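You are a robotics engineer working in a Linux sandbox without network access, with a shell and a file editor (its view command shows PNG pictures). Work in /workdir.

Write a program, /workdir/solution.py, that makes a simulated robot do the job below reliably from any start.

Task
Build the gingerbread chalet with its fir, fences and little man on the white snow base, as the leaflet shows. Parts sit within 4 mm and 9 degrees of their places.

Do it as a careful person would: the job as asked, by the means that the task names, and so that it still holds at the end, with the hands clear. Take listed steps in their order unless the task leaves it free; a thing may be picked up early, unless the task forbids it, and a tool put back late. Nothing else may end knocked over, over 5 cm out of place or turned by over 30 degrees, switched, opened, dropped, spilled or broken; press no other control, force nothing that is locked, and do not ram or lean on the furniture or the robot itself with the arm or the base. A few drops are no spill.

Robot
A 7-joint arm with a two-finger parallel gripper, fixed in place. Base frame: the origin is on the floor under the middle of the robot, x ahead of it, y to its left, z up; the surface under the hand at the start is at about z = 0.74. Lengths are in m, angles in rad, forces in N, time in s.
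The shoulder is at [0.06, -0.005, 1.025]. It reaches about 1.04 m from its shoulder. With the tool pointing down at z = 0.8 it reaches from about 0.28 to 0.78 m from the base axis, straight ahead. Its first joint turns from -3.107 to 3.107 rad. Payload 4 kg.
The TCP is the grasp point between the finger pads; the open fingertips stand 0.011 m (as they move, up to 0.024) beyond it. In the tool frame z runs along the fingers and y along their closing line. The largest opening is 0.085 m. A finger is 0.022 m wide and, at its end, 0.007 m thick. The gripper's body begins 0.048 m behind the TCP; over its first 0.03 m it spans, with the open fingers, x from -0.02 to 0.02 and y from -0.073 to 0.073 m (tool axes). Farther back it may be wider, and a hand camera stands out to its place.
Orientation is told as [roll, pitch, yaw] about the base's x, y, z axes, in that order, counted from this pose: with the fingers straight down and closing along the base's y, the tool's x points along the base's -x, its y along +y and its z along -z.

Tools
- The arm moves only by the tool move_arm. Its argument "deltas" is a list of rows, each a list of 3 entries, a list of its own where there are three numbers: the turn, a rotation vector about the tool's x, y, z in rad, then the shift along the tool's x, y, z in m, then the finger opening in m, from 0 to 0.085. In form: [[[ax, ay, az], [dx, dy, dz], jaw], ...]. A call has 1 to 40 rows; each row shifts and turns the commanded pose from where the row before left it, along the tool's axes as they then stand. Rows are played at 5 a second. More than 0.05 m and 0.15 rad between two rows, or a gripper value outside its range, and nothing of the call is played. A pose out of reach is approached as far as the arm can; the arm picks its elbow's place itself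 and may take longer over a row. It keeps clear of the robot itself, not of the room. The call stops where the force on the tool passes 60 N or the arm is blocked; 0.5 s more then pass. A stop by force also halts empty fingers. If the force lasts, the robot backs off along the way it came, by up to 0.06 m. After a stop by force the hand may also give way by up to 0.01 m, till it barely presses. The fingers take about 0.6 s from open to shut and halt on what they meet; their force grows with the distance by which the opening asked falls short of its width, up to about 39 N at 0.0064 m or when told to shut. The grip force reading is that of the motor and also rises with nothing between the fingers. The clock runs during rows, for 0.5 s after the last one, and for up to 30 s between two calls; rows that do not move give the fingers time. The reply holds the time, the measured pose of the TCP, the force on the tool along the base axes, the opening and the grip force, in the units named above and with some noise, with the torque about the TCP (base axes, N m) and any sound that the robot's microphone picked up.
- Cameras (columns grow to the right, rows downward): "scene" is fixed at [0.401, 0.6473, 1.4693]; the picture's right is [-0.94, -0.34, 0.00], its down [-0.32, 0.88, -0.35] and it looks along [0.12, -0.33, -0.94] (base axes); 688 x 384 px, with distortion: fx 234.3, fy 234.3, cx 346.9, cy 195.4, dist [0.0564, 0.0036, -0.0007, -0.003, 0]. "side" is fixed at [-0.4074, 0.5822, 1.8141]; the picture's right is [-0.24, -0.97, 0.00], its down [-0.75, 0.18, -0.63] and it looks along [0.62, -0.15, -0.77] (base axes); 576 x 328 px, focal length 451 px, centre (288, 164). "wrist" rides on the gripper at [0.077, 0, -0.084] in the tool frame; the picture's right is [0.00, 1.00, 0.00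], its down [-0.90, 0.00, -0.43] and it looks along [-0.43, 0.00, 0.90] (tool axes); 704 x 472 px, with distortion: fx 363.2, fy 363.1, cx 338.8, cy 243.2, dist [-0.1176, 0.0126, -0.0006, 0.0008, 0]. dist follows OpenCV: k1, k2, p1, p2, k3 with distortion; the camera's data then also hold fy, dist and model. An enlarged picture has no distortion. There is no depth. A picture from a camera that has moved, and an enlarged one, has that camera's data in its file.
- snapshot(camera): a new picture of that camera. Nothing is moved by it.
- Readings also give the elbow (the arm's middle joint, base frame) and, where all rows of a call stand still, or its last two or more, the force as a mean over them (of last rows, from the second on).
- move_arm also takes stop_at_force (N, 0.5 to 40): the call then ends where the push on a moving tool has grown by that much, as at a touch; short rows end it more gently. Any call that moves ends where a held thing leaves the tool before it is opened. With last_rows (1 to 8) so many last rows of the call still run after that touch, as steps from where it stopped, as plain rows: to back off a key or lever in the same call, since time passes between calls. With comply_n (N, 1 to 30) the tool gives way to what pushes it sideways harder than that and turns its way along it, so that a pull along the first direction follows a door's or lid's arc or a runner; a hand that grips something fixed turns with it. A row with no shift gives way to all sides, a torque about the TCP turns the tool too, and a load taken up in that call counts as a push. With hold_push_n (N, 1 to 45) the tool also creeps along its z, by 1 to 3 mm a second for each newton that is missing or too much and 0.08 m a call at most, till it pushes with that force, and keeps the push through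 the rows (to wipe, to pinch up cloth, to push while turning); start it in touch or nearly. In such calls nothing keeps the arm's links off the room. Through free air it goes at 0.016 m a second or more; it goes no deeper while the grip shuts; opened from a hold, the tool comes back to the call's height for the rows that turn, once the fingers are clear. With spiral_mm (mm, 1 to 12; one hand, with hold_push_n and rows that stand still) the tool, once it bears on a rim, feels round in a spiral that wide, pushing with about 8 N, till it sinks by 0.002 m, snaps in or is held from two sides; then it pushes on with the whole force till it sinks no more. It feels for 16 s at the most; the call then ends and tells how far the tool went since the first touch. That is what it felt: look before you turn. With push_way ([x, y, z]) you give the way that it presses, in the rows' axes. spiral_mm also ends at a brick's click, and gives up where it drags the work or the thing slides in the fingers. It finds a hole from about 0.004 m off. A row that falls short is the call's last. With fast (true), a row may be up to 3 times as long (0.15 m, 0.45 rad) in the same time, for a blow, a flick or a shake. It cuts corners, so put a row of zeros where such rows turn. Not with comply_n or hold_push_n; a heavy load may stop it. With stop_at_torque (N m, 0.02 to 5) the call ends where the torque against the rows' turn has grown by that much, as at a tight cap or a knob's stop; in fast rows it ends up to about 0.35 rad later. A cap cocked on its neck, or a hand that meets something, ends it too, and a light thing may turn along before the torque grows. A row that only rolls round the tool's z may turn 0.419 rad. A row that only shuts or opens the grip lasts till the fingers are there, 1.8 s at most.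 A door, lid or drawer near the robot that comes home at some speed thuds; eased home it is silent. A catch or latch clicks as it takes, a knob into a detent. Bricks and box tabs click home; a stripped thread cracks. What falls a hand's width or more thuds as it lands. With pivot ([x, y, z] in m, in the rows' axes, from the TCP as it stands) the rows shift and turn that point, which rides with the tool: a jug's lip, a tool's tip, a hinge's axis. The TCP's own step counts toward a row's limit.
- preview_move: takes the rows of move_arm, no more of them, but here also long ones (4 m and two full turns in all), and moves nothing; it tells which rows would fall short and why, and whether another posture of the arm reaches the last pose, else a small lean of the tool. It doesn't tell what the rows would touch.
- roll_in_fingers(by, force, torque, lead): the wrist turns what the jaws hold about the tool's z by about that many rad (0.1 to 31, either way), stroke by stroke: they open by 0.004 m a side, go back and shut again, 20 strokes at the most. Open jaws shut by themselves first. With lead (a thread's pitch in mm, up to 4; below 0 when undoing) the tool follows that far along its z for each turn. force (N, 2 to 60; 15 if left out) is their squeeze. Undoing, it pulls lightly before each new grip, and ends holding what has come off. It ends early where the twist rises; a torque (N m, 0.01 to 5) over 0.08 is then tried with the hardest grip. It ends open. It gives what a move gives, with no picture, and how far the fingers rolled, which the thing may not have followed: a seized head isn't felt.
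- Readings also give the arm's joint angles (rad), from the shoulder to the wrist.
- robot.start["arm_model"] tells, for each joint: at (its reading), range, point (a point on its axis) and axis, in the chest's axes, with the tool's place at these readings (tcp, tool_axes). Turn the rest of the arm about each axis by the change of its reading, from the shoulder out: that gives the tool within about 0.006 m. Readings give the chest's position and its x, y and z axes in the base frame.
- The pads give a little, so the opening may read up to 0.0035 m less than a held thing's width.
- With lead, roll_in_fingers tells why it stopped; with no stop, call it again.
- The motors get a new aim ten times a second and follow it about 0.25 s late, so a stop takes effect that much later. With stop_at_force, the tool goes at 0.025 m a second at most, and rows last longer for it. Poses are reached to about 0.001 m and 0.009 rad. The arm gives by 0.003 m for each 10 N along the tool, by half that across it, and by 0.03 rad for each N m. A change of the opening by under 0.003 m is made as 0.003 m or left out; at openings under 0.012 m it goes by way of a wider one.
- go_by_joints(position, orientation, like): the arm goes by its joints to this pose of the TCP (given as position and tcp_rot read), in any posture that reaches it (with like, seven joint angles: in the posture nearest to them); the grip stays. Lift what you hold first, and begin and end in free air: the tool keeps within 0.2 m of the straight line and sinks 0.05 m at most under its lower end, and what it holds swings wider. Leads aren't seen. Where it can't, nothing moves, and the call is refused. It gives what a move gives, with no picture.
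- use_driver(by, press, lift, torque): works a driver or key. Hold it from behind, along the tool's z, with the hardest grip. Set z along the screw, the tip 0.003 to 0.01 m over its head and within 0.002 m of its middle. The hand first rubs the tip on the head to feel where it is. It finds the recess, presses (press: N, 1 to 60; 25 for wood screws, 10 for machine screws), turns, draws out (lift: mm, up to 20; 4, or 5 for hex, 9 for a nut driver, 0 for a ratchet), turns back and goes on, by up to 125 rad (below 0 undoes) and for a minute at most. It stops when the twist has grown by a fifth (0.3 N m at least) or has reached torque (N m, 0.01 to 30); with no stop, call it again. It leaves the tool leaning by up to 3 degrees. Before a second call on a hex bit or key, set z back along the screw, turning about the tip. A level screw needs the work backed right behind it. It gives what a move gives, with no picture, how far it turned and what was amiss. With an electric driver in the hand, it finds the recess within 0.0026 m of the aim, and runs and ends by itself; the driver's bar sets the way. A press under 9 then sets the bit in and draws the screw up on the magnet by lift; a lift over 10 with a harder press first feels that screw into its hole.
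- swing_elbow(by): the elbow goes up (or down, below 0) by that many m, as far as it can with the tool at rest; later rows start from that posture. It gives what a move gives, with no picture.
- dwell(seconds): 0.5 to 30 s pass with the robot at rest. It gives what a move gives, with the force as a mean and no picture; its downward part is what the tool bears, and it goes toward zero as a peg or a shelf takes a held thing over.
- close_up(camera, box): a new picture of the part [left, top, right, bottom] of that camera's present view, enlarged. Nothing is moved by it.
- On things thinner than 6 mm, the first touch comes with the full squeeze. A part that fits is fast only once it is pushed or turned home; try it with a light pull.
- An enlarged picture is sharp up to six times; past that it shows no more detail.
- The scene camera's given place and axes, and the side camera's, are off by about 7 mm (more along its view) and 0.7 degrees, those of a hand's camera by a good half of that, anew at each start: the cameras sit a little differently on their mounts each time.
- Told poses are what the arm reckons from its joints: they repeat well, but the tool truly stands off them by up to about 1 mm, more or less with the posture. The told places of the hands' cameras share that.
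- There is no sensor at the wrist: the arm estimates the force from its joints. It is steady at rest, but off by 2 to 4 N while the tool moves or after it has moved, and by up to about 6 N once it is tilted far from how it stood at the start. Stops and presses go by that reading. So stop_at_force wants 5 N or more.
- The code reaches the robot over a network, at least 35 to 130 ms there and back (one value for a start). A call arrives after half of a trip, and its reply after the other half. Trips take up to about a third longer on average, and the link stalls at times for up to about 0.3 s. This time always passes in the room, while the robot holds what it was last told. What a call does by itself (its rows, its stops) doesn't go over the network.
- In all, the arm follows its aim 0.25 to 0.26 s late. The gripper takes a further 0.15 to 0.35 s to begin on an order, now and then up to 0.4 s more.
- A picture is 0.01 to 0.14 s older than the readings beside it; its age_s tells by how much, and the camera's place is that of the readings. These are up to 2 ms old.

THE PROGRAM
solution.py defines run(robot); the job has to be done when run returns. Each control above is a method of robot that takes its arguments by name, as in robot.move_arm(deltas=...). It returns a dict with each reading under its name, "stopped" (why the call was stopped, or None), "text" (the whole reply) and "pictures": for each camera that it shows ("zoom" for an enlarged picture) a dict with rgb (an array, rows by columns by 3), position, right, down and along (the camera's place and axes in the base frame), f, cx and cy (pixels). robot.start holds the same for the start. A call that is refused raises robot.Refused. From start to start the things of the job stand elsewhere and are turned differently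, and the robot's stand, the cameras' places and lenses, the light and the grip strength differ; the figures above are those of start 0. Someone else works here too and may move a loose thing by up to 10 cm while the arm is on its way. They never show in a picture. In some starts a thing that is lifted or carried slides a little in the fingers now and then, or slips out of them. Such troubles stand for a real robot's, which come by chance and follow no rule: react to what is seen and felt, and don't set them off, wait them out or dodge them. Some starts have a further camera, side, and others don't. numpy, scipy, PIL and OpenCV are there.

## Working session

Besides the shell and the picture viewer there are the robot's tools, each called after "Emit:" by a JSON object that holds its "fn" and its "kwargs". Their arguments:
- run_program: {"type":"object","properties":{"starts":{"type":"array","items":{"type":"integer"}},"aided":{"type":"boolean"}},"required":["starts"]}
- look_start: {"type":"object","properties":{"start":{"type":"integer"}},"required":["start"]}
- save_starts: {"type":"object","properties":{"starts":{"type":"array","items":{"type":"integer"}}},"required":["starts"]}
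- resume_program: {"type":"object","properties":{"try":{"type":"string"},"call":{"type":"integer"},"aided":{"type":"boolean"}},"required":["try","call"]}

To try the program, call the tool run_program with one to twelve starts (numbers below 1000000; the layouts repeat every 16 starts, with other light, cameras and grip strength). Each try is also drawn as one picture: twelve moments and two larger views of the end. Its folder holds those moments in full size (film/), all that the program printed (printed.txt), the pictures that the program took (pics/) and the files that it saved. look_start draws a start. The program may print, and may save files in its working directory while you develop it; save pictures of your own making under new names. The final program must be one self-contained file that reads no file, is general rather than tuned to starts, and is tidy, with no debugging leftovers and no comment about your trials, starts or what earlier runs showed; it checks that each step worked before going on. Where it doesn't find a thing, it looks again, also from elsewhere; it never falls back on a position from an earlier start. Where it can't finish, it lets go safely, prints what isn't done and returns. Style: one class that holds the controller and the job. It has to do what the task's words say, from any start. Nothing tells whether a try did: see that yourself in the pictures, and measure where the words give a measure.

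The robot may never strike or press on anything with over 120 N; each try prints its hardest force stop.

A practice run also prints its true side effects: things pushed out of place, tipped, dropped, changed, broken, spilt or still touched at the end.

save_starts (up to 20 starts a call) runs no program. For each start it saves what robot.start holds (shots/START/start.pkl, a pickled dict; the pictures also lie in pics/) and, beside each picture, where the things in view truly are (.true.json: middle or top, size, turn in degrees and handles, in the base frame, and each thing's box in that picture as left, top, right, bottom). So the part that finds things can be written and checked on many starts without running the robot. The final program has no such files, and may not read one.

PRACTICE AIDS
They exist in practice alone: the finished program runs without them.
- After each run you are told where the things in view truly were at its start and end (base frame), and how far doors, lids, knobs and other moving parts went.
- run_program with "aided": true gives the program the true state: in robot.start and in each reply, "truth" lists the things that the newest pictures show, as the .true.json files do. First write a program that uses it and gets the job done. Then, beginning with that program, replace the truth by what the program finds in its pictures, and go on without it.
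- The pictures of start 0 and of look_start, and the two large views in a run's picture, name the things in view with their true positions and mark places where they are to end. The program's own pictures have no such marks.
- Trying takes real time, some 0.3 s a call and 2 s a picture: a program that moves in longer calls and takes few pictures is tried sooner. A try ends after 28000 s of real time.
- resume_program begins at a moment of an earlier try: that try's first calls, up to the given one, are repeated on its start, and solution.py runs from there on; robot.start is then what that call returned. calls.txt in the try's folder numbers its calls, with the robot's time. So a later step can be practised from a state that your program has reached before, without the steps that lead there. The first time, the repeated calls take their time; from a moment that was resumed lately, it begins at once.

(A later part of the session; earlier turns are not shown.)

```bash
cd /workdir && ls && wc -l src/*.py && cat mk.py
```

```text
a.txt
a1.txt
a2.txt
cal14.npy
cal14b.npy
cal_multi.pk
calib0.py
calib1.py
calib2.py
calib3.py
f0.txt
f1.txt
fing1.py
layouts.py
lib0.py
m1.py
m2.py
main.py
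main_t.py
meas.py
mk.py
mont.py
n2.txt
n3.txt
n4.txt
new13.txt
off.py
old13.txt
pics
prof
rect1.py
runs
sc.py
scan.py
shots
show.py
slides.py
sol_030.py
solution.py
src
src_bak3
src_bak5
src_bak6
src_bak7
src_bak8
start0
t1.py
t10.py
t11.py
t12.py
t13.py
t14.py
t15.py
t16.py
t17.py
t18.py
t19.py
t2.py
t20.py
t21.py
t22.py
t23.py
t24.py
t25.py
t26.py
t27.py
t28.py
t29.py
t3.py
t30.py
t4.py
t5.py
t6.py
t7.py
t8.py
t9.py
tcol.py
tplan.py
truth.py
tspot.py
v
  388 src/a_geo.py
  554 src/b_cls.py
  500 src/c_job.py
  112 src/dev.py
   28 src/drop.py
    7 src/exp1.py
   14 src/exp2.py
 1603 total
import sys
main=''.join(open('src/'+f).read() for f in ('a_geo.py','b_cls.py','c_job.py'))
open('main.py','w').write(main)
extra=''.join(open('src/'+f+'.py').read() for f in sys.argv[1:])
open('solution.py','w').write(main+extra)
```

```bash
cd /workdir && cat src/a_geo.py
```

```text
"""Builds the gingerbread chalet on the snow base.

Every thing is modelled as a prism. The prisms' outlines are fitted to the edges in the wrist
camera's pictures, and the same prisms keep the hand clear of what stands around.
Lengths are in mm, angles in rad, and poses are 4 x 4 matrices.
"""
from functools import lru_cache
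from itertools import cycle, product
from types import SimpleNamespace as Record

import cv2
import numpy as np
from scipy.ndimage import gaussian_filter1d
from scipy.optimize import least_squares
from scipy.spatial.transform import Rotation


# ---------------------------------------------------------------------------------- geometry

def pose(at=(0, 0, 0), turn=(0, 0, 0)):
    """The pose with this origin and this rotation vector."""
    result = np.eye(4)
    result[:3, :3] = cv2.Rodrigues(np.array(turn, float))[0]
    result[:3, 3] = at
    return result


def frame(x, y, z, at=(0, 0, 0)):
    """The pose with these axes and this origin."""
    result = np.eye(4)
    result[:3] = np.column_stack([x, y, z, at])
    return result


def inverse(a):
    return frame(*a[:3, :3], at=-a[:3, 3] @ a[:3, :3])


def carry(a, points):
    return np.asarray(points) @ a[:3, :3].T + a[:3, 3]


def shifted(a, by):
    return pose(by) @ a


def difference(a, b):
    """The shift and the turn that lead from pose a to pose b, in a's axes."""
    step = inverse(a) @ b
    return np.r_[step[:3, 3], Rotation.from_matrix(step[:3, :3]).as_rotvec()]


def between(a, b, share):
    step = difference(a, b) * share
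    return a @ pose(step[:3], step[3:])


def unit(v):
    return v / (np.linalg.norm(v, axis=-1, keepdims=True) + 1e-12)


def dot(a, b):
    return (a * b).sum(-1)


def rectangle(width, height, x=0.0, y=0.0):
    return [(x + i * width / 2, y + j * height / 2) for i, j in ((-1, -1), (1, -1), (1, 1), (-1, 1))]


def arc(x, y, radius, first, last, count):
    angles = np.radians(np.linspace(first, last, count))
    return [(x + radius * np.cos(a), y + radius * np.sin(a)) for a in angles]


def mirrored(half):
    """A whole outline from its right half."""
    return list(half) + [(-x, y) for x, y in half[::-1] if x > 1e-6]


def prism(loops, low, high, bevel=0.0, spacing=2.0, marks=()):
    """An outline in x and y (the first loop, less the others), drawn out along z.

    It holds samples of its edges, each with its direction and the normals of its two faces, and samples of the
    round marks on its faces, each given by a point, a direction, a radius and a colour.
    """
    loops = [np.array(loop, float) for loop in loops]
    starts, ends, samples = [], [], []
    for k, loop in enumerate(loops):
        depth = sum(cv2.pointPolygonTest(np.float32(other), tuple(loop[0]), False) > 0
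                    for j, other in enumerate(loops) if j != k)
        if (cv2.contourArea(np.float32(loop), True) > 0) == bool(depth % 2):
            loop = loop[::-1]
        starts.append(loop)
        ends.append(np.roll(loop, -1, 0))
        sides = np.c_[ends[-1] - loop, np.zeros(len(loop))]
        normals = unit(np.cross(sides, (0, 0, 1)))
        for corner, side, normal, before in zip(loop, sides, normals, np.roll(normals, 1, 0)):
            edges = [((*corner, z), side, (0, 0, cap)) for z, cap in ((low, -1), (high, 1))]
            if np.cross(before, normal)[2] > 0:
                edges.append(((*corner, low), np.array([0, 0, high - low]), before))
            for start, along, other in edges:
                count = max(1, round(np.linalg.norm(along) / spacing))
                share = (np.arange(count)[:, None] + 0.5) / count
                facts = np.r_[unit(along), normal, other, k > 0 and other[2] == 1, np.zeros(4)]
                samples.append(np.c_[start + share * along, np.tile(facts, (count, 1))])
    for (point, along, radius, colour), way in product(marks, (-1, 1)):
        samples.append(np.r_[point, np.multiply(along, way), np.zeros(7), radius, colour])
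    starts, samples = np.vstack(starts), np.vstack(samples)
    corners = np.vstack([np.c_[starts, np.full(len(starts), z)] for z in (low, high)])
    return Record(loops=loops, starts=starts, sides=np.vstack(ends) - starts, bevel=bevel, corners=corners,
                  low=corners.min(0), high=corners.max(0), middle=(corners.min(0) + corners.max(0)) / 2,
                  points=samples[:, :3], along=samples[:, 3:6], faces=(samples[:, 6:9], samples[:, 9:12]),
                  hole_rim=samples[:, 12] > 0, radius=samples[:, 13], tone=samples[:, 14:] + 12,
                  cloud=np.vstack([samples[samples[:, 13] == 0, :3], corners]))


def covers(shape, points):
    """Which of the points lie within the prism's outline."""
    offset = points[:, None, :2] - shape.starts
    crossing = (offset[..., 1] < 0) != (offset[..., 1] < shape.sides[:, 1])
    left = offset[..., 0] * shape.sides[:, 1] < offset[..., 1] * shape.sides[:, 0]
    return (crossing & (left == (shape.sides[:, 1] > 0))).sum(1) % 2 == 1


def nearest(shape, points, limit):
    """The least distance of the points from the prism (below 0 inside), up to the limit."""
    points = points[((points > shape.low - limit) & (points < shape.high + limit)).all(1)]
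    if not len(points):
        return limit
    offset = points[:, None, :2] - shape.starts
    share = np.clip(dot(offset, shape.sides) / dot(shape.sides, shape.sides), 0, 1)
    across = np.linalg.norm(offset - share[..., None] * shape.sides, axis=2).min(1)
    across[covers(shape, points)] *= -1
    along = np.maximum(shape.low[2] - points[:, 2], points[:, 2] - shape.high[2])
    outside = np.hypot(np.maximum(across, 0), np.maximum(along, 0))
    return min(limit, (outside + np.minimum(np.maximum(across, along), 0)).min())


def clearance(movers, others, limit=12.0):
    """The least distance between two groups of bodies, up to the limit."""
    for bodies, targets in ((movers, others), (others, movers)):
        cloud = np.vstack([carry(body.pose, body.shape.cloud) for body in bodies])
        corners = np.vstack([carry(body.pose, body.shape.corners) for body in targets])
        cloud = cloud[((cloud > corners.min(0) - limit) & (cloud < corners.max(0) + limit)).all(1)]
        for body in targets:
            limit = nearest(body.shape, carry(inverse(body.pose), cloud), limit)
            if limit <= 0:
                return limit
    return limit


def first_hits(bodies, eye, rays):
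    """For each ray from the eye, the number of the first body that it meets (or -1), and how far off."""
    which, distance = np.full(len(rays), -1), np.full(len(rays), np.inf)
    for k, body in enumerate(bodies):
        shape, origin = body.shape, carry(inverse(body.pose), eye)
        local = rays @ body.pose[:3, :3] + 1e-9
        bounds = np.stack([(shape.low - origin) / local, (shape.high - origin) / local])
        enter, leave = bounds.min(0), bounds.max(0)
        near = np.flatnonzero((enter.max(1) < leave.min(1)) & (leave.min(1) > 0))
        if not len(near):
            continue
        way, enter, leave = local[near], enter[near, 2], leave[near, 2]
        offset = shape.starts - origin[:2]
        slant = way[:, :1] * shape.sides[:, 1] - way[:, 1:2] * shape.sides[:, 0] + 1e-12
        far = (offset[:, 0] * shape.sides[:, 1] - offset[:, 1] * shape.sides[:, 0]) / slant
        share = (offset[:, 0] * way[:, 1:2] - offset[:, 1] * way[:, :1]) / slant
        met = (share >= 0) & (share <= 1) & (far > np.maximum(enter, 0)[:, None]) & (far < leave[:, None])
        far = np.where(met, far, np.inf).min(1)
        far = np.where((enter > 0) & covers(shape, origin + enter[:, None] * way), enter, far)
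        nearer = far < distance[near]
        which[near[nearer]], distance[near[nearer]] = k, far[nearer]
    return which, distance


def project(view, points):
    """Pixel coordinates of points in a camera's view."""
    local = carry(inverse(view.pose), points)
    flat = local[..., :2] / np.maximum(local[..., 2:], 1.0)
    radius = np.minimum(dot(flat, flat), 4.0)[..., None]
    return view.centre + view.focal * flat * (1 + view.bend[0] * radius + view.bend[1] * radius ** 2)


def in_picture(view, pixels, margin=1):
    return ((pixels >= margin) & (pixels <= view.size - 1 - margin)).all(-1)


def tint(rgb):
    """Colours as two ratios and a brightness; shade changes the ratios but little."""
    red, green, blue = np.log(np.maximum(rgb, 0) + 12.0).reshape(-1, 3).T
    return np.c_[red - green, green - blue, 0.25 * green]


def sample(image, pixels):
    return cv2.remap(image, pixels.astype(np.float32), None, cv2.INTER_LINEAR, borderMode=cv2.BORDER_REPLICATE)


# ----------------------------------------------------------------------------------- the kit
# A flat part's own axes: x across it, y up from the middle of its foot, z out of its front.
# The base's and the board's axes: z up from the middle of the top, the front towards -y.

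UP = np.array([0.0, 0.0, 1.0])
UPRIGHT = pose(turn=(np.pi / 2, 0, 0))
ABOUT_FACE = pose(turn=(0, np.pi, 0))
TABLE_HEIGHT, BOARD_THICKNESS, BASE_THICKNESS, SLOT_DEPTH, RAIL_HEIGHT = 740.0, 12.0, 26.0, 12.0, 8.0
GABLE_HEIGHT, ROOF_WIDTH, CANDY_RADIUS = 107.0, 78.0, 6.5

COLOURS = dict(ginger=(140, 78, 42), man=(160, 114, 58), board=(165, 135, 100), rail=(150, 116, 82),
               cream=(160, 146, 122), green=(72, 110, 55), chocolate=(48, 34, 26), candy=(160, 100, 106),
               snow=(183, 185, 189), slot=(30, 45, 65), marble=(172, 170, 168))

FIR_SIDE = [(15, 0), (15, 16), (30.6, 16), (19, 37), (25.5, 37), (14.1, 58), (19.6, 58)]
PICKETS = [corner for x in (21, 7) for corner in
           ((x + 5.4, 30.3), (x + 5.4, 35.8), (x, 41.3), (x - 5.4, 35.8), (x - 5.4, 30.3))]
OUTLINES = dict(
    gable=[mirrored([(45, 0), (45, 62), (30, 77), (35.3, 82), (36.8, 87), (29.3, 94), (24.6, 92.6),
                     (19.4, 87.6), (0, GABLE_HEIGHT)])],
    wall=[rectangle(68, 58, y=29)],
    door=[mirrored([(14, 0)] + arc(0, 40, 14, 0, 90, 7))],
    roof=[rectangle(116, ROOF_WIDTH, y=39), rectangle(13, 19, -40, 43), rectangle(13, 19, 40, 43)],
    lower_fir=[mirrored(FIR_SIDE + [(10.2, 76), (4.4, 76), (4.4, 43)])],
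    upper_fir=[mirrored([(4.4, 44), (4.4, 0)] + FIR_SIDE + [(0, 94)])],
    fence=[mirrored([(28, 0), (28, 30.3)] + PICKETS)],
    man=[mirrored([(15, 0), (15, 16), (17, 19), (9.6, 37.7), (10.3, 42.2), (21, 39.3), (24, 42.4), (23, 47)]
                  + arc(0, 60.5, 10.3, -56, 90, 7))],
)
RED, YELLOW, LIME, BROWN, WHITE = (165, 35, 40), (185, 160, 70), (130, 140, 82), (105, 62, 36), COLOURS["snow"]
BAUBLES = [((side * x, y, face * 4.6), UP, 2.2, colour) for side, face in product((-1, 1), repeat=2)
           for x, y, colour in ((17.7, 23, RED), (14.3, 42.5, YELLOW), (10.2, 62, WHITE))]
ICING = ([((side * 10.4, y), (0, 1, 0), 0.8, WHITE) for side in (-1, 1) for y in range(16, 40, 4)]
         + [((10.3 * x, 40 + 10.3 * y), (-y, x, 0), 0.8, WHITE) for x, y in arc(0, 0, 1, 10, 170, 9)]
         + [((0, 34.3), (x, y, 0), 2.75, YELLOW) for x, y in arc(0, 0, 1, 0, 135, 4)])
SWEETS = [((side * x, y, 4.3), along, 3.2, colour) for side in (-1, 1) for along in np.eye(3)[:2]
          for x, y, colour in ((48, 69, RED), (48, 27, RED), (16, 69, LIME), (16, 27, LIME),
                               (8, 49, YELLOW), (24, 49, YELLOW))]
STRIPES = [((x, y, z), (0, 1, 0) if y > 15 else (1, 0, 0), 0.55, BROWN)
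           for x, y, z in product((-14, 0, 14), (14.2, 18, 23, 28), (-4.3, 4.3))]
MARKS = dict(door=[((*point, z), *rest) for point, *rest in ICING for z in (-4.3, 4.3)],
             roof=SWEETS, lower_fir=BAUBLES, upper_fir=BAUBLES, fence=STRIPES)
SHAPES = {kind: prism(loops, -half, half, 1.5, marks=MARKS.get(kind, ())) for kind, loops in OUTLINES.items()
          for half in [5 if kind in ("gable", "wall") else 4]}
SHAPES["candy"] = prism([arc(0, 0, CANDY_RADIUS, 0, 337.5, 16)], -55, 55, spacing=4)

CROSS = [(78 + x, 35 + y) for x, y in mirrored([(4.4, -15.4), (4.4, -4.4), (15.4, -4.4), (15.4, 4.4),
                                                (4.4, 4.4), (4.4, 15.4)])]
BASE_RIM = [corner for k, (x, y) in enumerate(((1, 1), (-1, 1), (-1, -1), (1, -1)))
            for corner in arc(100 * x, 70 * y, 20, 90 * k, 90 * k + 90, 5)]
BASE = prism([BASE_RIM, rectangle(90.8, 90.8, -30, 30), rectangle(69.2, 69.2, -30, 30), CROSS,
              rectangle(28.8, 8.8, -30, -23.5), rectangle(56.8, 8.8, -78, -70), rectangle(56.8, 8.8, 18, -70),
              rectangle(30.8, 8.8, 78, -50)], -BASE_THICKNESS, 0, bevel=1.5)
SLOT_FLOOR = prism([rectangle(220, 156)], -SLOT_DEPTH, -0.3, spacing=30)
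BOARD = prism([rectangle(778, 299)], -BOARD_THICKNESS, 0, bevel=1.5, spacing=8)
TABLE = prism([rectangle(3000, 3000)], TABLE_HEIGHT - 50, TABLE_HEIGHT, spacing=3000)
LEAFLET_ROOM = prism([[(152, -12), (700, -12), (700, 268), (264, 268)]], -400, 330, spacing=10)
SIDEWAYS = frame((0, 1, 0), (0, 0, 1), (1, 0, 0))


def in_slot(x, y, heading=0.0):
    return pose((x, y, -SLOT_DEPTH), (0, 0, heading)) @ UPRIGHT


def on_slope(heading):
    ridge = pose((-30, 30, GABLE_HEIGHT - SLOT_DEPTH), (0, 0, heading))
    return ridge @ pose(turn=(np.pi / 4, 0, 0)) @ pose((0, -ROOF_WIDTH - 1, 4))


ON_RIDGE = pose((-30, 30, GABLE_HEIGHT - SLOT_DEPTH + 7.5)) @ UPRIGHT

# The leaflet's steps: the kind of part, its colour, its stands on the board, its places on the base.
STEPS = (
    ("gable", "ginger", ((-200, 40), (-200, 95)), (in_slot(-30, 70), in_slot(-30, -10))),
    ("wall", "ginger", ((-200, -15), (-200, -70)), (in_slot(-70, 30, -np.pi / 2), in_slot(10, 30, np.pi / 2))),
    ("door", "chocolate", ((300, 70),), (in_slot(-30, -23.5),)),
    ("roof", "ginger", ((-320, 20), (-320, 80)), (on_slope(-np.pi / 2), on_slope(np.pi / 2))),
    ("candy", "candy", ((-320, -50),), (ON_RIDGE,)),
    ("lower_fir", "green", ((185, 40),), (in_slot(78, 35),)),
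    ("upper_fir", "green", ((185, 95),), (in_slot(78, 35, np.pi / 2),)),
    ("fence", "cream", ((300, -40), (300, 15)), (in_slot(-78, -70), in_slot(18, -70))),
    ("man", "man", ((185, -45),), (in_slot(78, -50),)),
)
TWO_FACED = ("gable", "wall", "candy", "lower_fir", "upper_fir")

# Grips by the faces: a cost, the spot (x, y) between the pads, how far past it the fingertips may reach.
FACE_GRIPS = dict(
    gable=((0, (0, 80), (18, 12)),),
    wall=((0, (0, 44), (16, 10)),),
    roof=((0, (0, 50), (10, 0)),),
    lower_fir=((0, (0, 54), (16, 10, 4)),),
    upper_fir=((0, (0, 84), (5, 3)), (0.3, (-18, 50), (12, 4)), (0.3, (18, 50), (12, 4))),
    fence=((0, (0, 30), (10, 7, 4)),),
    man=((0, (0, 48), (14, 8)),),
)
# Grips by the side edges: a cost, the spot (y, z), the width there, how far past it the fingertips may reach.
EDGE_GRIPS = dict(
    door=((0, (34, 4), 28, (10, 6, 3)), (0.2, (34, 7), 28, (10, 6, 3))),
    fence=((0.3, (29, 0), 56, (9, 6, 3)),),
)
# Grips by the side edges of a part that lies flat: the spot (y) and the width there.
FLAT_GRIPS = dict(gable=(87, 73.0), wall=(31, 68), door=(29, 28), lower_fir=(37.5, 50.0), upper_fir=(37.5, 50.0),
                  fence=(22, 56), man=(43, 47.5))
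# How far a held part may be off in the fingers (across, down, turned): once picked, and from look to look.
FIRST_PLAY, PLAY = (1.2, 0.7, 0.015), (0.25, 1.5, 0.025)
CHART_STEP = 4  # pixels
BACK_OFF, HOVER, TAKING_ROOM, LEAVING_ROOM = 55.0, 20.0, 14.0, 9.0


def gate(height, corner=(0, 0, 0), tilt=0.0, lean=0.0, wall=1, faces=(1, -1), beside=0.0, room=1.2):
    """A tight spot on a part's way down, met at this height over its seat, and passed with one corner ahead.

    The part is tilted in its plane and leant out of it, so that the corner dips in with some room; it is then
    drawn against the walls and set upright. The end wall lies outward of the corner (wall 1) or inward (-1).
    The part may lean towards the given faces, and is kept beside its line by the given distance.
    """
    return Record(height=height, corner=np.array(corner, float), tilt=tilt, lean=lean, wall=wall, faces=faces,
                  beside=beside, room=room)


def spot_at(seat, stance=np.eye(4), gates=(), risk=0.0, place=None, drop=0.0):
    """Where a part can be: a seat (y leads out of it), the part's stance in the seat's axes, the gates on the way in.

    A spot on the base has its place in the base's axes. The drop tells how far over its seat the part is let go.
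    """
    return Record(seat=seat, stance=stance, gates=gates, risk=risk, place=place, drop=drop)


GATES = dict(
    gable=[gate(SLOT_DEPTH, (45, 0, 5), 0.04, 0.26)],
    wall=[gate(88), gate(72), gate(SLOT_DEPTH, (0, 0, 5), lean=0.26)],
    door=[gate(SLOT_DEPTH, (14, 0, 4), 0.12, 0.3, faces=(1,))],
    roof=[gate(11.5, beside=-1.2)],
    candy=[],
    lower_fir=[gate(SLOT_DEPTH, (15, 0, 4), 0.11, 0.3)],
    upper_fir=[gate(76, (4.4, 0, 0), 0.4, wall=-1, beside=3, room=1.8), gate(70, beside=3),
               gate(32, (0, 44, 4), lean=0.28), gate(SLOT_DEPTH, (15, 0, 0), 0.06)],
    fence=[gate(SLOT_DEPTH, (28, 0, 4), 0.06, 0.3)],
    man=[gate(SLOT_DEPTH, (15, 0, 4), 0.11, 0.3)],
)


# ---------------------------------------------------------------------------------- the hand

TOOL_DOWN = np.diag([-1.0, 1.0, -1.0])
WIDEST, PAD_LENGTH, PAD_WIDTH = 85.0, 37.5, 22.0
LENGTHWISE = frame((1, 0, 0), (0, 0, 1), (0, -1, 0))
HAND_BODY = (
    (prism([mirrored([(20, -48), (40, -80), (40, -93)])], -20, 20, spacing=4), SIDEWAYS),
    (prism([arc(0, 0, 40, 0, 330, 12)], -250, -92, spacing=8), np.eye(4)),
    (prism([arc(0, 0, 52, 0, 315, 8)], -360, -250, spacing=12), np.eye(4)),
    (prism([[(35, -128), (35, -115), (62, -100), (58, -90), (88, -76), (100, -104)]], -15, 15, spacing=4),
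     LENGTHWISE),
    (prism([rectangle(47, 100, x=58.5)], -172, -132, spacing=6), np.eye(4)),
    (prism([rectangle(23, 32, x=-43.5)], -126, -80, spacing=4), np.eye(4)),
)


def fingertip(gap):
    """How far the fingertips stand beyond the TCP at this opening."""
    return np.sqrt(57.1 ** 2 - (gap / 2 - 4.9) ** 2) - 32


def pad_corner(tilt):
    """How much lower than the middle of its tip a pad reaches when it is tilted in its plane."""
    return max(7.5 * abs(np.sin(tilt)), 11 * abs(np.sin(tilt)) - 3.5 * np.cos(tilt))


@lru_cache(maxsize=None)
def finger_shapes(gap):
    """The pads, the fingers' backs and their linkages at this opening, with their poses in the tool's axes."""
    half, tip, shut = gap / 2, fingertip(gap), 1 - gap / WIDEST
    out, back = 62 - 7 * shut, -88 + 26 * shut
    pad = prism([mirrored([(7.5, tip), (11, tip - 3.5), (11, tip - PAD_LENGTH)])], half, half + 7)
    finger = prism([[(half + 7, tip - 6), (half + 13, tip - 10), (half + 14, tip - 38), (half + 7, tip - 38)]], -8, 8)
    linkage = prism([[(half + 1.5, tip - 39), (half + 14, tip - 37), (half + 30, tip - 43), (half + 34, tip - 52),
                      (out + 8, back), (out, back - 9), (8, -90), (8, -72)]], -20, 20, spacing=3)
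    return [(shape, pose(turn=(0, 0, turn)) @ axes) for turn in (0, np.pi)
            for shape, axes in ((pad, LENGTHWISE), (finger, SIDEWAYS), (linkage, SIDEWAYS))]


def solid(shape, where, colour=None):
    return Record(shape=shape, pose=where, colour=colour)


def hand(tool, gap, whole=True):
    """The hand's bodies at this pose and opening; only the fingers and the palm unless whole."""
    shapes = finger_shapes(int(round(gap))) + list(HAND_BODY if whole else HAND_BODY[:1])
    return [solid(shape, tool @ where) for shape, where in shapes]
```

```bash
cd /workdir && sed -n 1,290p src/b_cls.py
```

```text
# ----------------------------------------------------------------------------------- the job

class ChaletBuilder:
    """Looks, plans and moves: takes the parts from their stands and builds the chalet."""

    def __init__(self, robot):
        self.robot = robot
        self.read(robot.start)
        self.aim, self.jaw = self.tool, min(self.gap, WIDEST)
        self.wrist = self.view_of(robot.start["pictures"]["wrist"])
        self.mount = inverse(self.tool) @ self.wrist.pose
        model, chest = robot.start["arm_model"], 1000 * np.array(robot.start["chest position"])
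        self.arm = Record(rest=np.array(model["at"]), limits=np.array(model["range"]),
                          points=1000 * np.array(model["point"]) + chest, axes=unit(np.array(model["axis"])),
                          tool=frame(*model["tool_axes"], at=1000 * np.array(model["tcp"]) + chest))
        self.table = solid(TABLE, np.eye(4), "marble")
        self.board = self.base = self.held = None
        self.adrift, self.base_moved, self.balance = True, False, np.ones(3)
        self.rails, self.parts = [], []
        self.random = np.random.default_rng(0)

    # ------------------------------------------------------------------------------ the arm

    def read(self, reply):
        turn = Rotation.from_euler("xyz", reply["tcp_rot"]).as_matrix() @ TOOL_DOWN
        self.tool = frame(*turn.T, at=1000 * np.array(reply["position"]))
        self.gap, self.squeeze = 1000 * reply["finger_gap"], reply["finger_force"]
        self.joints = np.array(reply["joint angles"])
        self.force = np.array(reply["ft_force"])
        self.stopped = reply.get("stopped")

    def chain(self, joints):
        """The tool's pose and each joint's point and axis at these joint angles."""
        arm, total, points, axes = self.arm, np.eye(4), [], []
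        for point, axis, angle in zip(arm.points, arm.axes, joints - arm.rest):
            points.append(carry(total, point))
            axes.append(total[:3, :3] @ axis)
            step = pose(turn=axis * angle)
            step[:3, 3] = point - step[:3, :3] @ point
            total = total @ step
        return total @ arm.tool, np.array(points), np.array(axes)

    def posture(self, tool):
        """Joint angles, elbow up, that reach this pose with some room to spare, or None."""
        wrist = tool[:3, 3] - 310 * tool[:3, 2] - self.arm.points[1]
        if np.linalg.norm(wrist) > 733:
            return None
        bearing, heading = np.arctan2(wrist[1], wrist[0]), np.arctan2(-tool[0, 1], tool[1, 1])
        joints = np.array([bearing, 0.6, 0, 1.3, 0, 1.2, (heading - bearing) % (2 * np.pi) - np.pi])
        free = [0, 1, 3, 4, 5, 6]
        for _ in range(30):
            now, points, axes = self.chain(joints)
            error = np.r_[tool[:3, 3] - now[:3, 3], 300 * now[:3, :3] @ difference(now, tool)[3:]]
            if np.linalg.norm(error) < 0.3:
                joints[6] = (joints[6] + np.pi) % (2 * np.pi) - np.pi
                room = np.minimum(joints - self.arm.limits[:, 0], self.arm.limits[:, 1] - joints)
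                return joints if room.min() > 0.08 and joints[5] > 0.15 else None
            slope = np.r_[np.cross(axes, now[:3, 3] - points).T, 300 * axes.T][:, free]
            step = slope.T @ np.linalg.solve(slope @ slope.T + 10 * np.eye(6), error)
            joints[free] += step * min(1, 0.5 / abs(step).max())
        return None

    def follow(self, path, jaw=None, step=35.0, rest=0, **options):
        """Moves through the poses in straight lines. Tells whether it got to the end without a stop."""
        self.jaw = self.jaw if jaw is None else min(jaw, WIDEST)
        rows = []
        for target in path:
            start, whole = self.aim, difference(self.aim, target)
            count = int(max(np.linalg.norm(whole[:3]) / step, np.linalg.norm(whole[3:]) / 0.13)) + 1
            for k in range(count):
                ahead = between(start, target, (k + 1) / count)
                change, self.aim = difference(self.aim, ahead), ahead
                rows.append([change[3:].tolist(), (change[:3] / 1000).tolist(), self.jaw / 1000])
        rows += [[[0, 0, 0], [0, 0, 0], self.jaw / 1000]] * rest
        for first in range(0, len(rows), 40):
            self.read(self.robot.move_arm(deltas=rows[first:first + 40], **options))
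            if self.stopped:
                break
        miss = difference(self.aim, self.tool)
        arrived = not self.stopped and np.linalg.norm(miss[:3]) < 4 and np.linalg.norm(miss[3:]) < 0.03
        if not arrived:
            self.aim, self.adrift = self.tool, True
        return arrived

    def set_jaw(self, jaw):
        self.follow([], jaw, rest=1)

    def settle(self, target, within):
        """Corrects the aim at a pose while the tool reads farther off it than allowed."""
        for _ in range(4):
            miss = self.tool[:3, 3] - target[:3, 3]
            if np.abs(miss).max() <= within:
                break
            self.aim = shifted(self.aim, 0.7 * miss)
            if not self.follow([target]):
                return False
        return True

    def load(self, tool, gap=None):
        """The bodies that move with the tool at this pose."""
        bodies = hand(tool, self.gap if gap is None else gap)
        if self.held:
            bodies.append(solid(self.held.shape, tool @ inverse(self.held.grip)))
        return bodies

    def aloft(self, tool, height):
        """The pose over this one at which all of the load is above the height, drawn in till it is in reach."""
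        lowest = min(carry(body.pose, body.shape.corners)[:, 2].min() for body in self.load(tool, 0))
        tool = shifted(tool, UP * max(0.0, height - lowest))
        inward = unit((self.arm.points[1] - tool[:3, 3]) * (1, 1, 0))
        for pull in range(0, 120, 10):
            joints = self.posture(shifted(tool, inward * pull))
            if joints is not None:
                return shifted(tool, inward * pull), joints
        return tool, None

    def travel(self, target, jaw=None):
        """Goes to a pose: straight if it is near and the way is free, else from above. Tells whether it got there."""
        near, things = difference(self.aim, target), self.obstacles()
        if np.linalg.norm(near[:3]) < 150 and np.linalg.norm(near[3:]) < 0.4 and not self.adrift:
            gaps = (self.gap, self.gap if jaw is None else jaw)
            if all(clearance(self.load(between(self.aim, target, share), gap), things) > 8
                   for share in np.linspace(0.1, 1, 7) for gap in gaps):
                return self.follow([target], jaw)
        return self.cross(target, jaw) and self.follow([target], step=25, stop_at_force=25)

    def cross(self, target, jaw=None):
        """Goes over the top of all things to a pose above the target. Tells whether it got there."""
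        things = self.obstacles()
        top = max([TABLE_HEIGHT + 120] + [carry(part.pose, part.shape.corners)[:, 2].max()
                                           for part in self.parts if part is not self.held])
        for extra in (25, 50, 80, 120, 170):
            (start, first), (end, last) = self.aloft(self.aim, top + extra), self.aloft(target, top + extra)
            if last is None:
                return False
            first = self.joints.copy() if first is None else first
            first[6] += 2 * np.pi * round((self.joints[6] - first[6]) / (2 * np.pi))
            count = int(np.abs(last - first).max() / 0.12) + 2
            arch = [self.chain(first + (last - first) * k / count)[0] for k in range(1, count)]
            if all(clearance(self.load(tool), things, 20) >= 15 for tool in arch[::2]):
                break
        if not self.follow([start], step=25):
            return False
        if self.adrift:
            self.straighten(start, first)
        if not self.follow(arch + [end], jaw) and self.stopped:
            return False
        self.straighten(end, last if self.adrift else self.joints)
        return not self.adrift

    def straighten(self, tool, joints):
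        """Takes up a pose in the posture nearest to these joint angles; the aim is then known exactly again."""
        angles = Rotation.from_matrix(tool[:3, :3] @ TOOL_DOWN).as_euler("xyz")
        try:
            self.read(self.robot.go_by_joints(position=(tool[:3, 3] / 1000).tolist(), orientation=angles.tolist(),
                                              like=joints.tolist()))
        except self.robot.Refused:
            return
        self.aim, self.adrift = (self.tool, True) if self.stopped else (tool, False)

    def withdraw(self):
        """Takes the open hand well above everything."""
        self.follow([self.aloft(self.aim, TABLE_HEIGHT + 280)[0]], step=25)
        self.set_jaw(WIDEST)

    # ---------------------------------------------------------------------------- the scene

    def scene(self):
        """All bodies that a camera may see, as far as they are known."""
        bodies = [self.table] + [body for body in (self.board, self.base) if body] + self.rails
        if self.base:
            bodies.append(solid(SLOT_FLOOR, self.base.pose, "slot"))
        return bodies + [part for part in self.parts if not part.lost]

    def obstacles(self, without=None):
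        bodies = [body for body in self.scene() if body is not without and body is not self.held]
        return bodies + ([solid(LEAFLET_ROOM, self.board.pose @ SIDEWAYS)] if self.board else [])

    def relocate(self, body, where):
        """Gives a body a new pose; the parts built on the base go with it."""
        if body is self.base:
            motion = where @ inverse(body.pose)
            for part in self.parts:
                if part.place is not None:
                    part.pose = motion @ part.pose
        body.pose = where

    def lay_out(self):
        """Expects each part in its stand on the board."""
        self.rails, self.parts = [], []
        for kind, colour, stands, _ in STEPS:
            shape = SHAPES[kind]
            for x, y in stands:
                stand = self.board.pose @ pose((x, y, 0))
                if kind == "candy":
                    cradle = prism([rectangle(10, 24)], 0, 12, spacing=5)
                    self.rails += [solid(cradle, stand @ pose((side, 0, 0)), "rail") for side in (-35, 35)]
                    stand = stand @ pose((0, 0, 14.5), (0, 0, np.pi / 2))
                else:
                    foot = 2 * shape.corners[shape.corners[:, 1] < 1, 0].max()
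                    rail = prism([rectangle(min(foot, 104), 8)], 0, RAIL_HEIGHT, spacing=5)
                    self.rails += [solid(rail, stand @ pose((0, side * (shape.high[2] + 4.5), 0)), "rail")
                                   for side in (-1, 1)]
                self.parts.append(Record(kind=kind, shape=shape, colour=colour, stand=stand @ UPRIGHT,
                                         pose=stand @ UPRIGHT, grip=None, support=0, place=None, lost=False))

    # -------------------------------------------------------------------------------- seeing

    @staticmethod
    def view_of(picture, where=None):
        if where is None:
            where = frame(picture["right"], picture["down"], picture["along"], 1000 * np.array(picture["position"]))
            where[:3, :3] = Rotation.from_matrix(where[:3, :3]).as_matrix()
        rgb = np.asarray(picture["rgb"], np.float32)
        return Record(pose=where, focal=picture["f"], centre=np.array([picture["cx"], picture["cy"]]) - 0.5,
                      bend=picture.get("dist", (0, 0)), size=np.array(rgb.shape[1::-1]), hand=[],
                      light=cv2.GaussianBlur(rgb, (0, 0), 0.7) + 12)

    def look(self, points=None):
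        """A picture from the wrist camera, enlarged to these points."""
        self.wrist.pose = self.tool @ self.mount
        low, high = np.zeros(2), self.wrist.size - 1.0
        if points is not None:
            pixels = project(self.wrist, points)
            half = np.maximum(np.ptp(np.clip(pixels, low, high), axis=0) / 2 + 10, high / 10)
            middle = (np.clip(pixels, low, high).min(0) + np.clip(pixels, low, high).max(0)) / 2
            low, high = np.maximum(middle - half, low), np.minimum(middle + half, high)
        reply = self.robot.close_up(camera="wrist", box=[int(v) for v in (*low, *high)])
        view = self.view_of(reply["pictures"]["zoom"], self.wrist.pose)
        view.tool, view.hand = self.tool, hand(self.tool, self.gap, whole=False)
        return view

    def outline(self, body, view):
        """The points of a body's outline that a view shows, each with the step in colour to be expected there.

        Of a held part, which is seen edge on, the corners within the outline count as well.
        """
        shape, turn, eye, held = body.shape, body.pose[:3, :3], view.pose[:3, 3], body is self.held
        points = carry(body.pose, shape.points)
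        rays = unit(points - eye)
        side, cap = (normals @ turn.T for normals in shape.faces)
        border = np.where(shape.hole_rim, dot(cap, rays) < 0, dot(side, rays) * dot(cap, rays) < 0)
        mark = shape.radius > 0
        corner = (shape.along[:, 2] > 0.5) & (dot(side, cap) < 0.8) & ~mark & held
        crease = corner & (dot(side, rays) < 0)
        along = shape.along @ turn.T
        outward = np.cross(along, rays)
        mark &= (shape.radius < 1) | (abs(unit(outward) @ turn[:, 2]) < 0.8)
        index = np.flatnonzero((border | crease | mark) & in_picture(view, project(view, points), 6)
                               & (np.linalg.norm(outward, axis=1) > 0.2))
        points, along, outward, side, cap, rim, border, corner, mark = (
            each[index] for each in (points, along, unit(outward), side, cap, shape.hole_rim, border, corner, mark))
        outward[dot(outward, side + cap * ~rim[:, None]) < 0] *= -1
        points += outward * shape.radius[index, None]
        depth = np.linalg.norm(points - eye, axis=1)

        others = [other for other in self.scene() if other is not body]
        bodies = [body] + others + view.hand
        probes = unit(np.vstack([points + outward * by for by in (-0.8, 0.05, 1.0)]) - eye)
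        which, far = (found.reshape(3, -1) for found in first_hits(bodies, eye, probes))
        behind = which[2]
        if held:  # it may stand higher in a slot than is thought, and show more
            sunk = [solid(other.shape, shifted(other.pose, -4.5 * UP)) for other in others]
            which, far = (found.reshape(3, -1) for found in first_hits([body] + sunk + view.hand, eye, probes))
        colours = np.array([other.colour or body.colour for other in bodies])
        tones = np.array([COLOURS[colour] for colour in colours]) + 12.0
        own = np.where(mark[:, None], shape.tone[index], tones[0])
        contrast = 2 * (own - tones[behind]) / (own + tones[behind])
        weights = contrast - np.where(mark & (behind == 0), 0.5, 0.93)[:, None] * contrast.mean(1, keepdims=True)
        keep = ((which[0] == 0) | mark) & (far[1] > depth - 1) & (corner | contrast.any(1))
        keep &= (far[2] > depth - 1) | (corner | mark) & (which[2] == 0)
        if body.colour == "cream":  # it takes on the colour of its surroundings, so any edge may be its own
            weights[~mark] = 0
        elif body.colour == "candy":  # all that its red and white share is that they are no more green than blue
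            weights = np.outer(contrast[:, 2] - contrast[:, 1], (0, -1, 1))
        elif body.colour == "chocolate":  # its dark outline is lost over a slot and against the gable
            keep &= mark | (colours[behind] != "ginger") & (not held or (keep & mark).sum() < 20)
        rounding = np.clip(dot(outward, side + cap) / (1 + dot(side, cap)) - 1, 0, 0.38)
        inset = shape.bevel * rounding * (border & ~rim) - (body.trim[index] if held else 0)
        expected = (dot(weights, contrast) * np.where(mark, 0.65, 1))[keep]
        return Record(index=index[keep], points=(points - outward * inset[:, None])[keep], along=along[keep],
                      outward=outward[keep], depth=depth[keep], weights=weights[keep], expected=expected,
                      trust=np.clip(expected / 0.4, 0.4, 1))

    def edges(self, body, view, reach):
        """A body's outline in a view, and how well the picture's edges beside each of its points suit it."""
        edges = self.outline(body, view)
        if not len(edges.points):
            return None
        blur = max(1.2 * np.median(edges.depth) / view.focal, reach / 14, 0.12)
```

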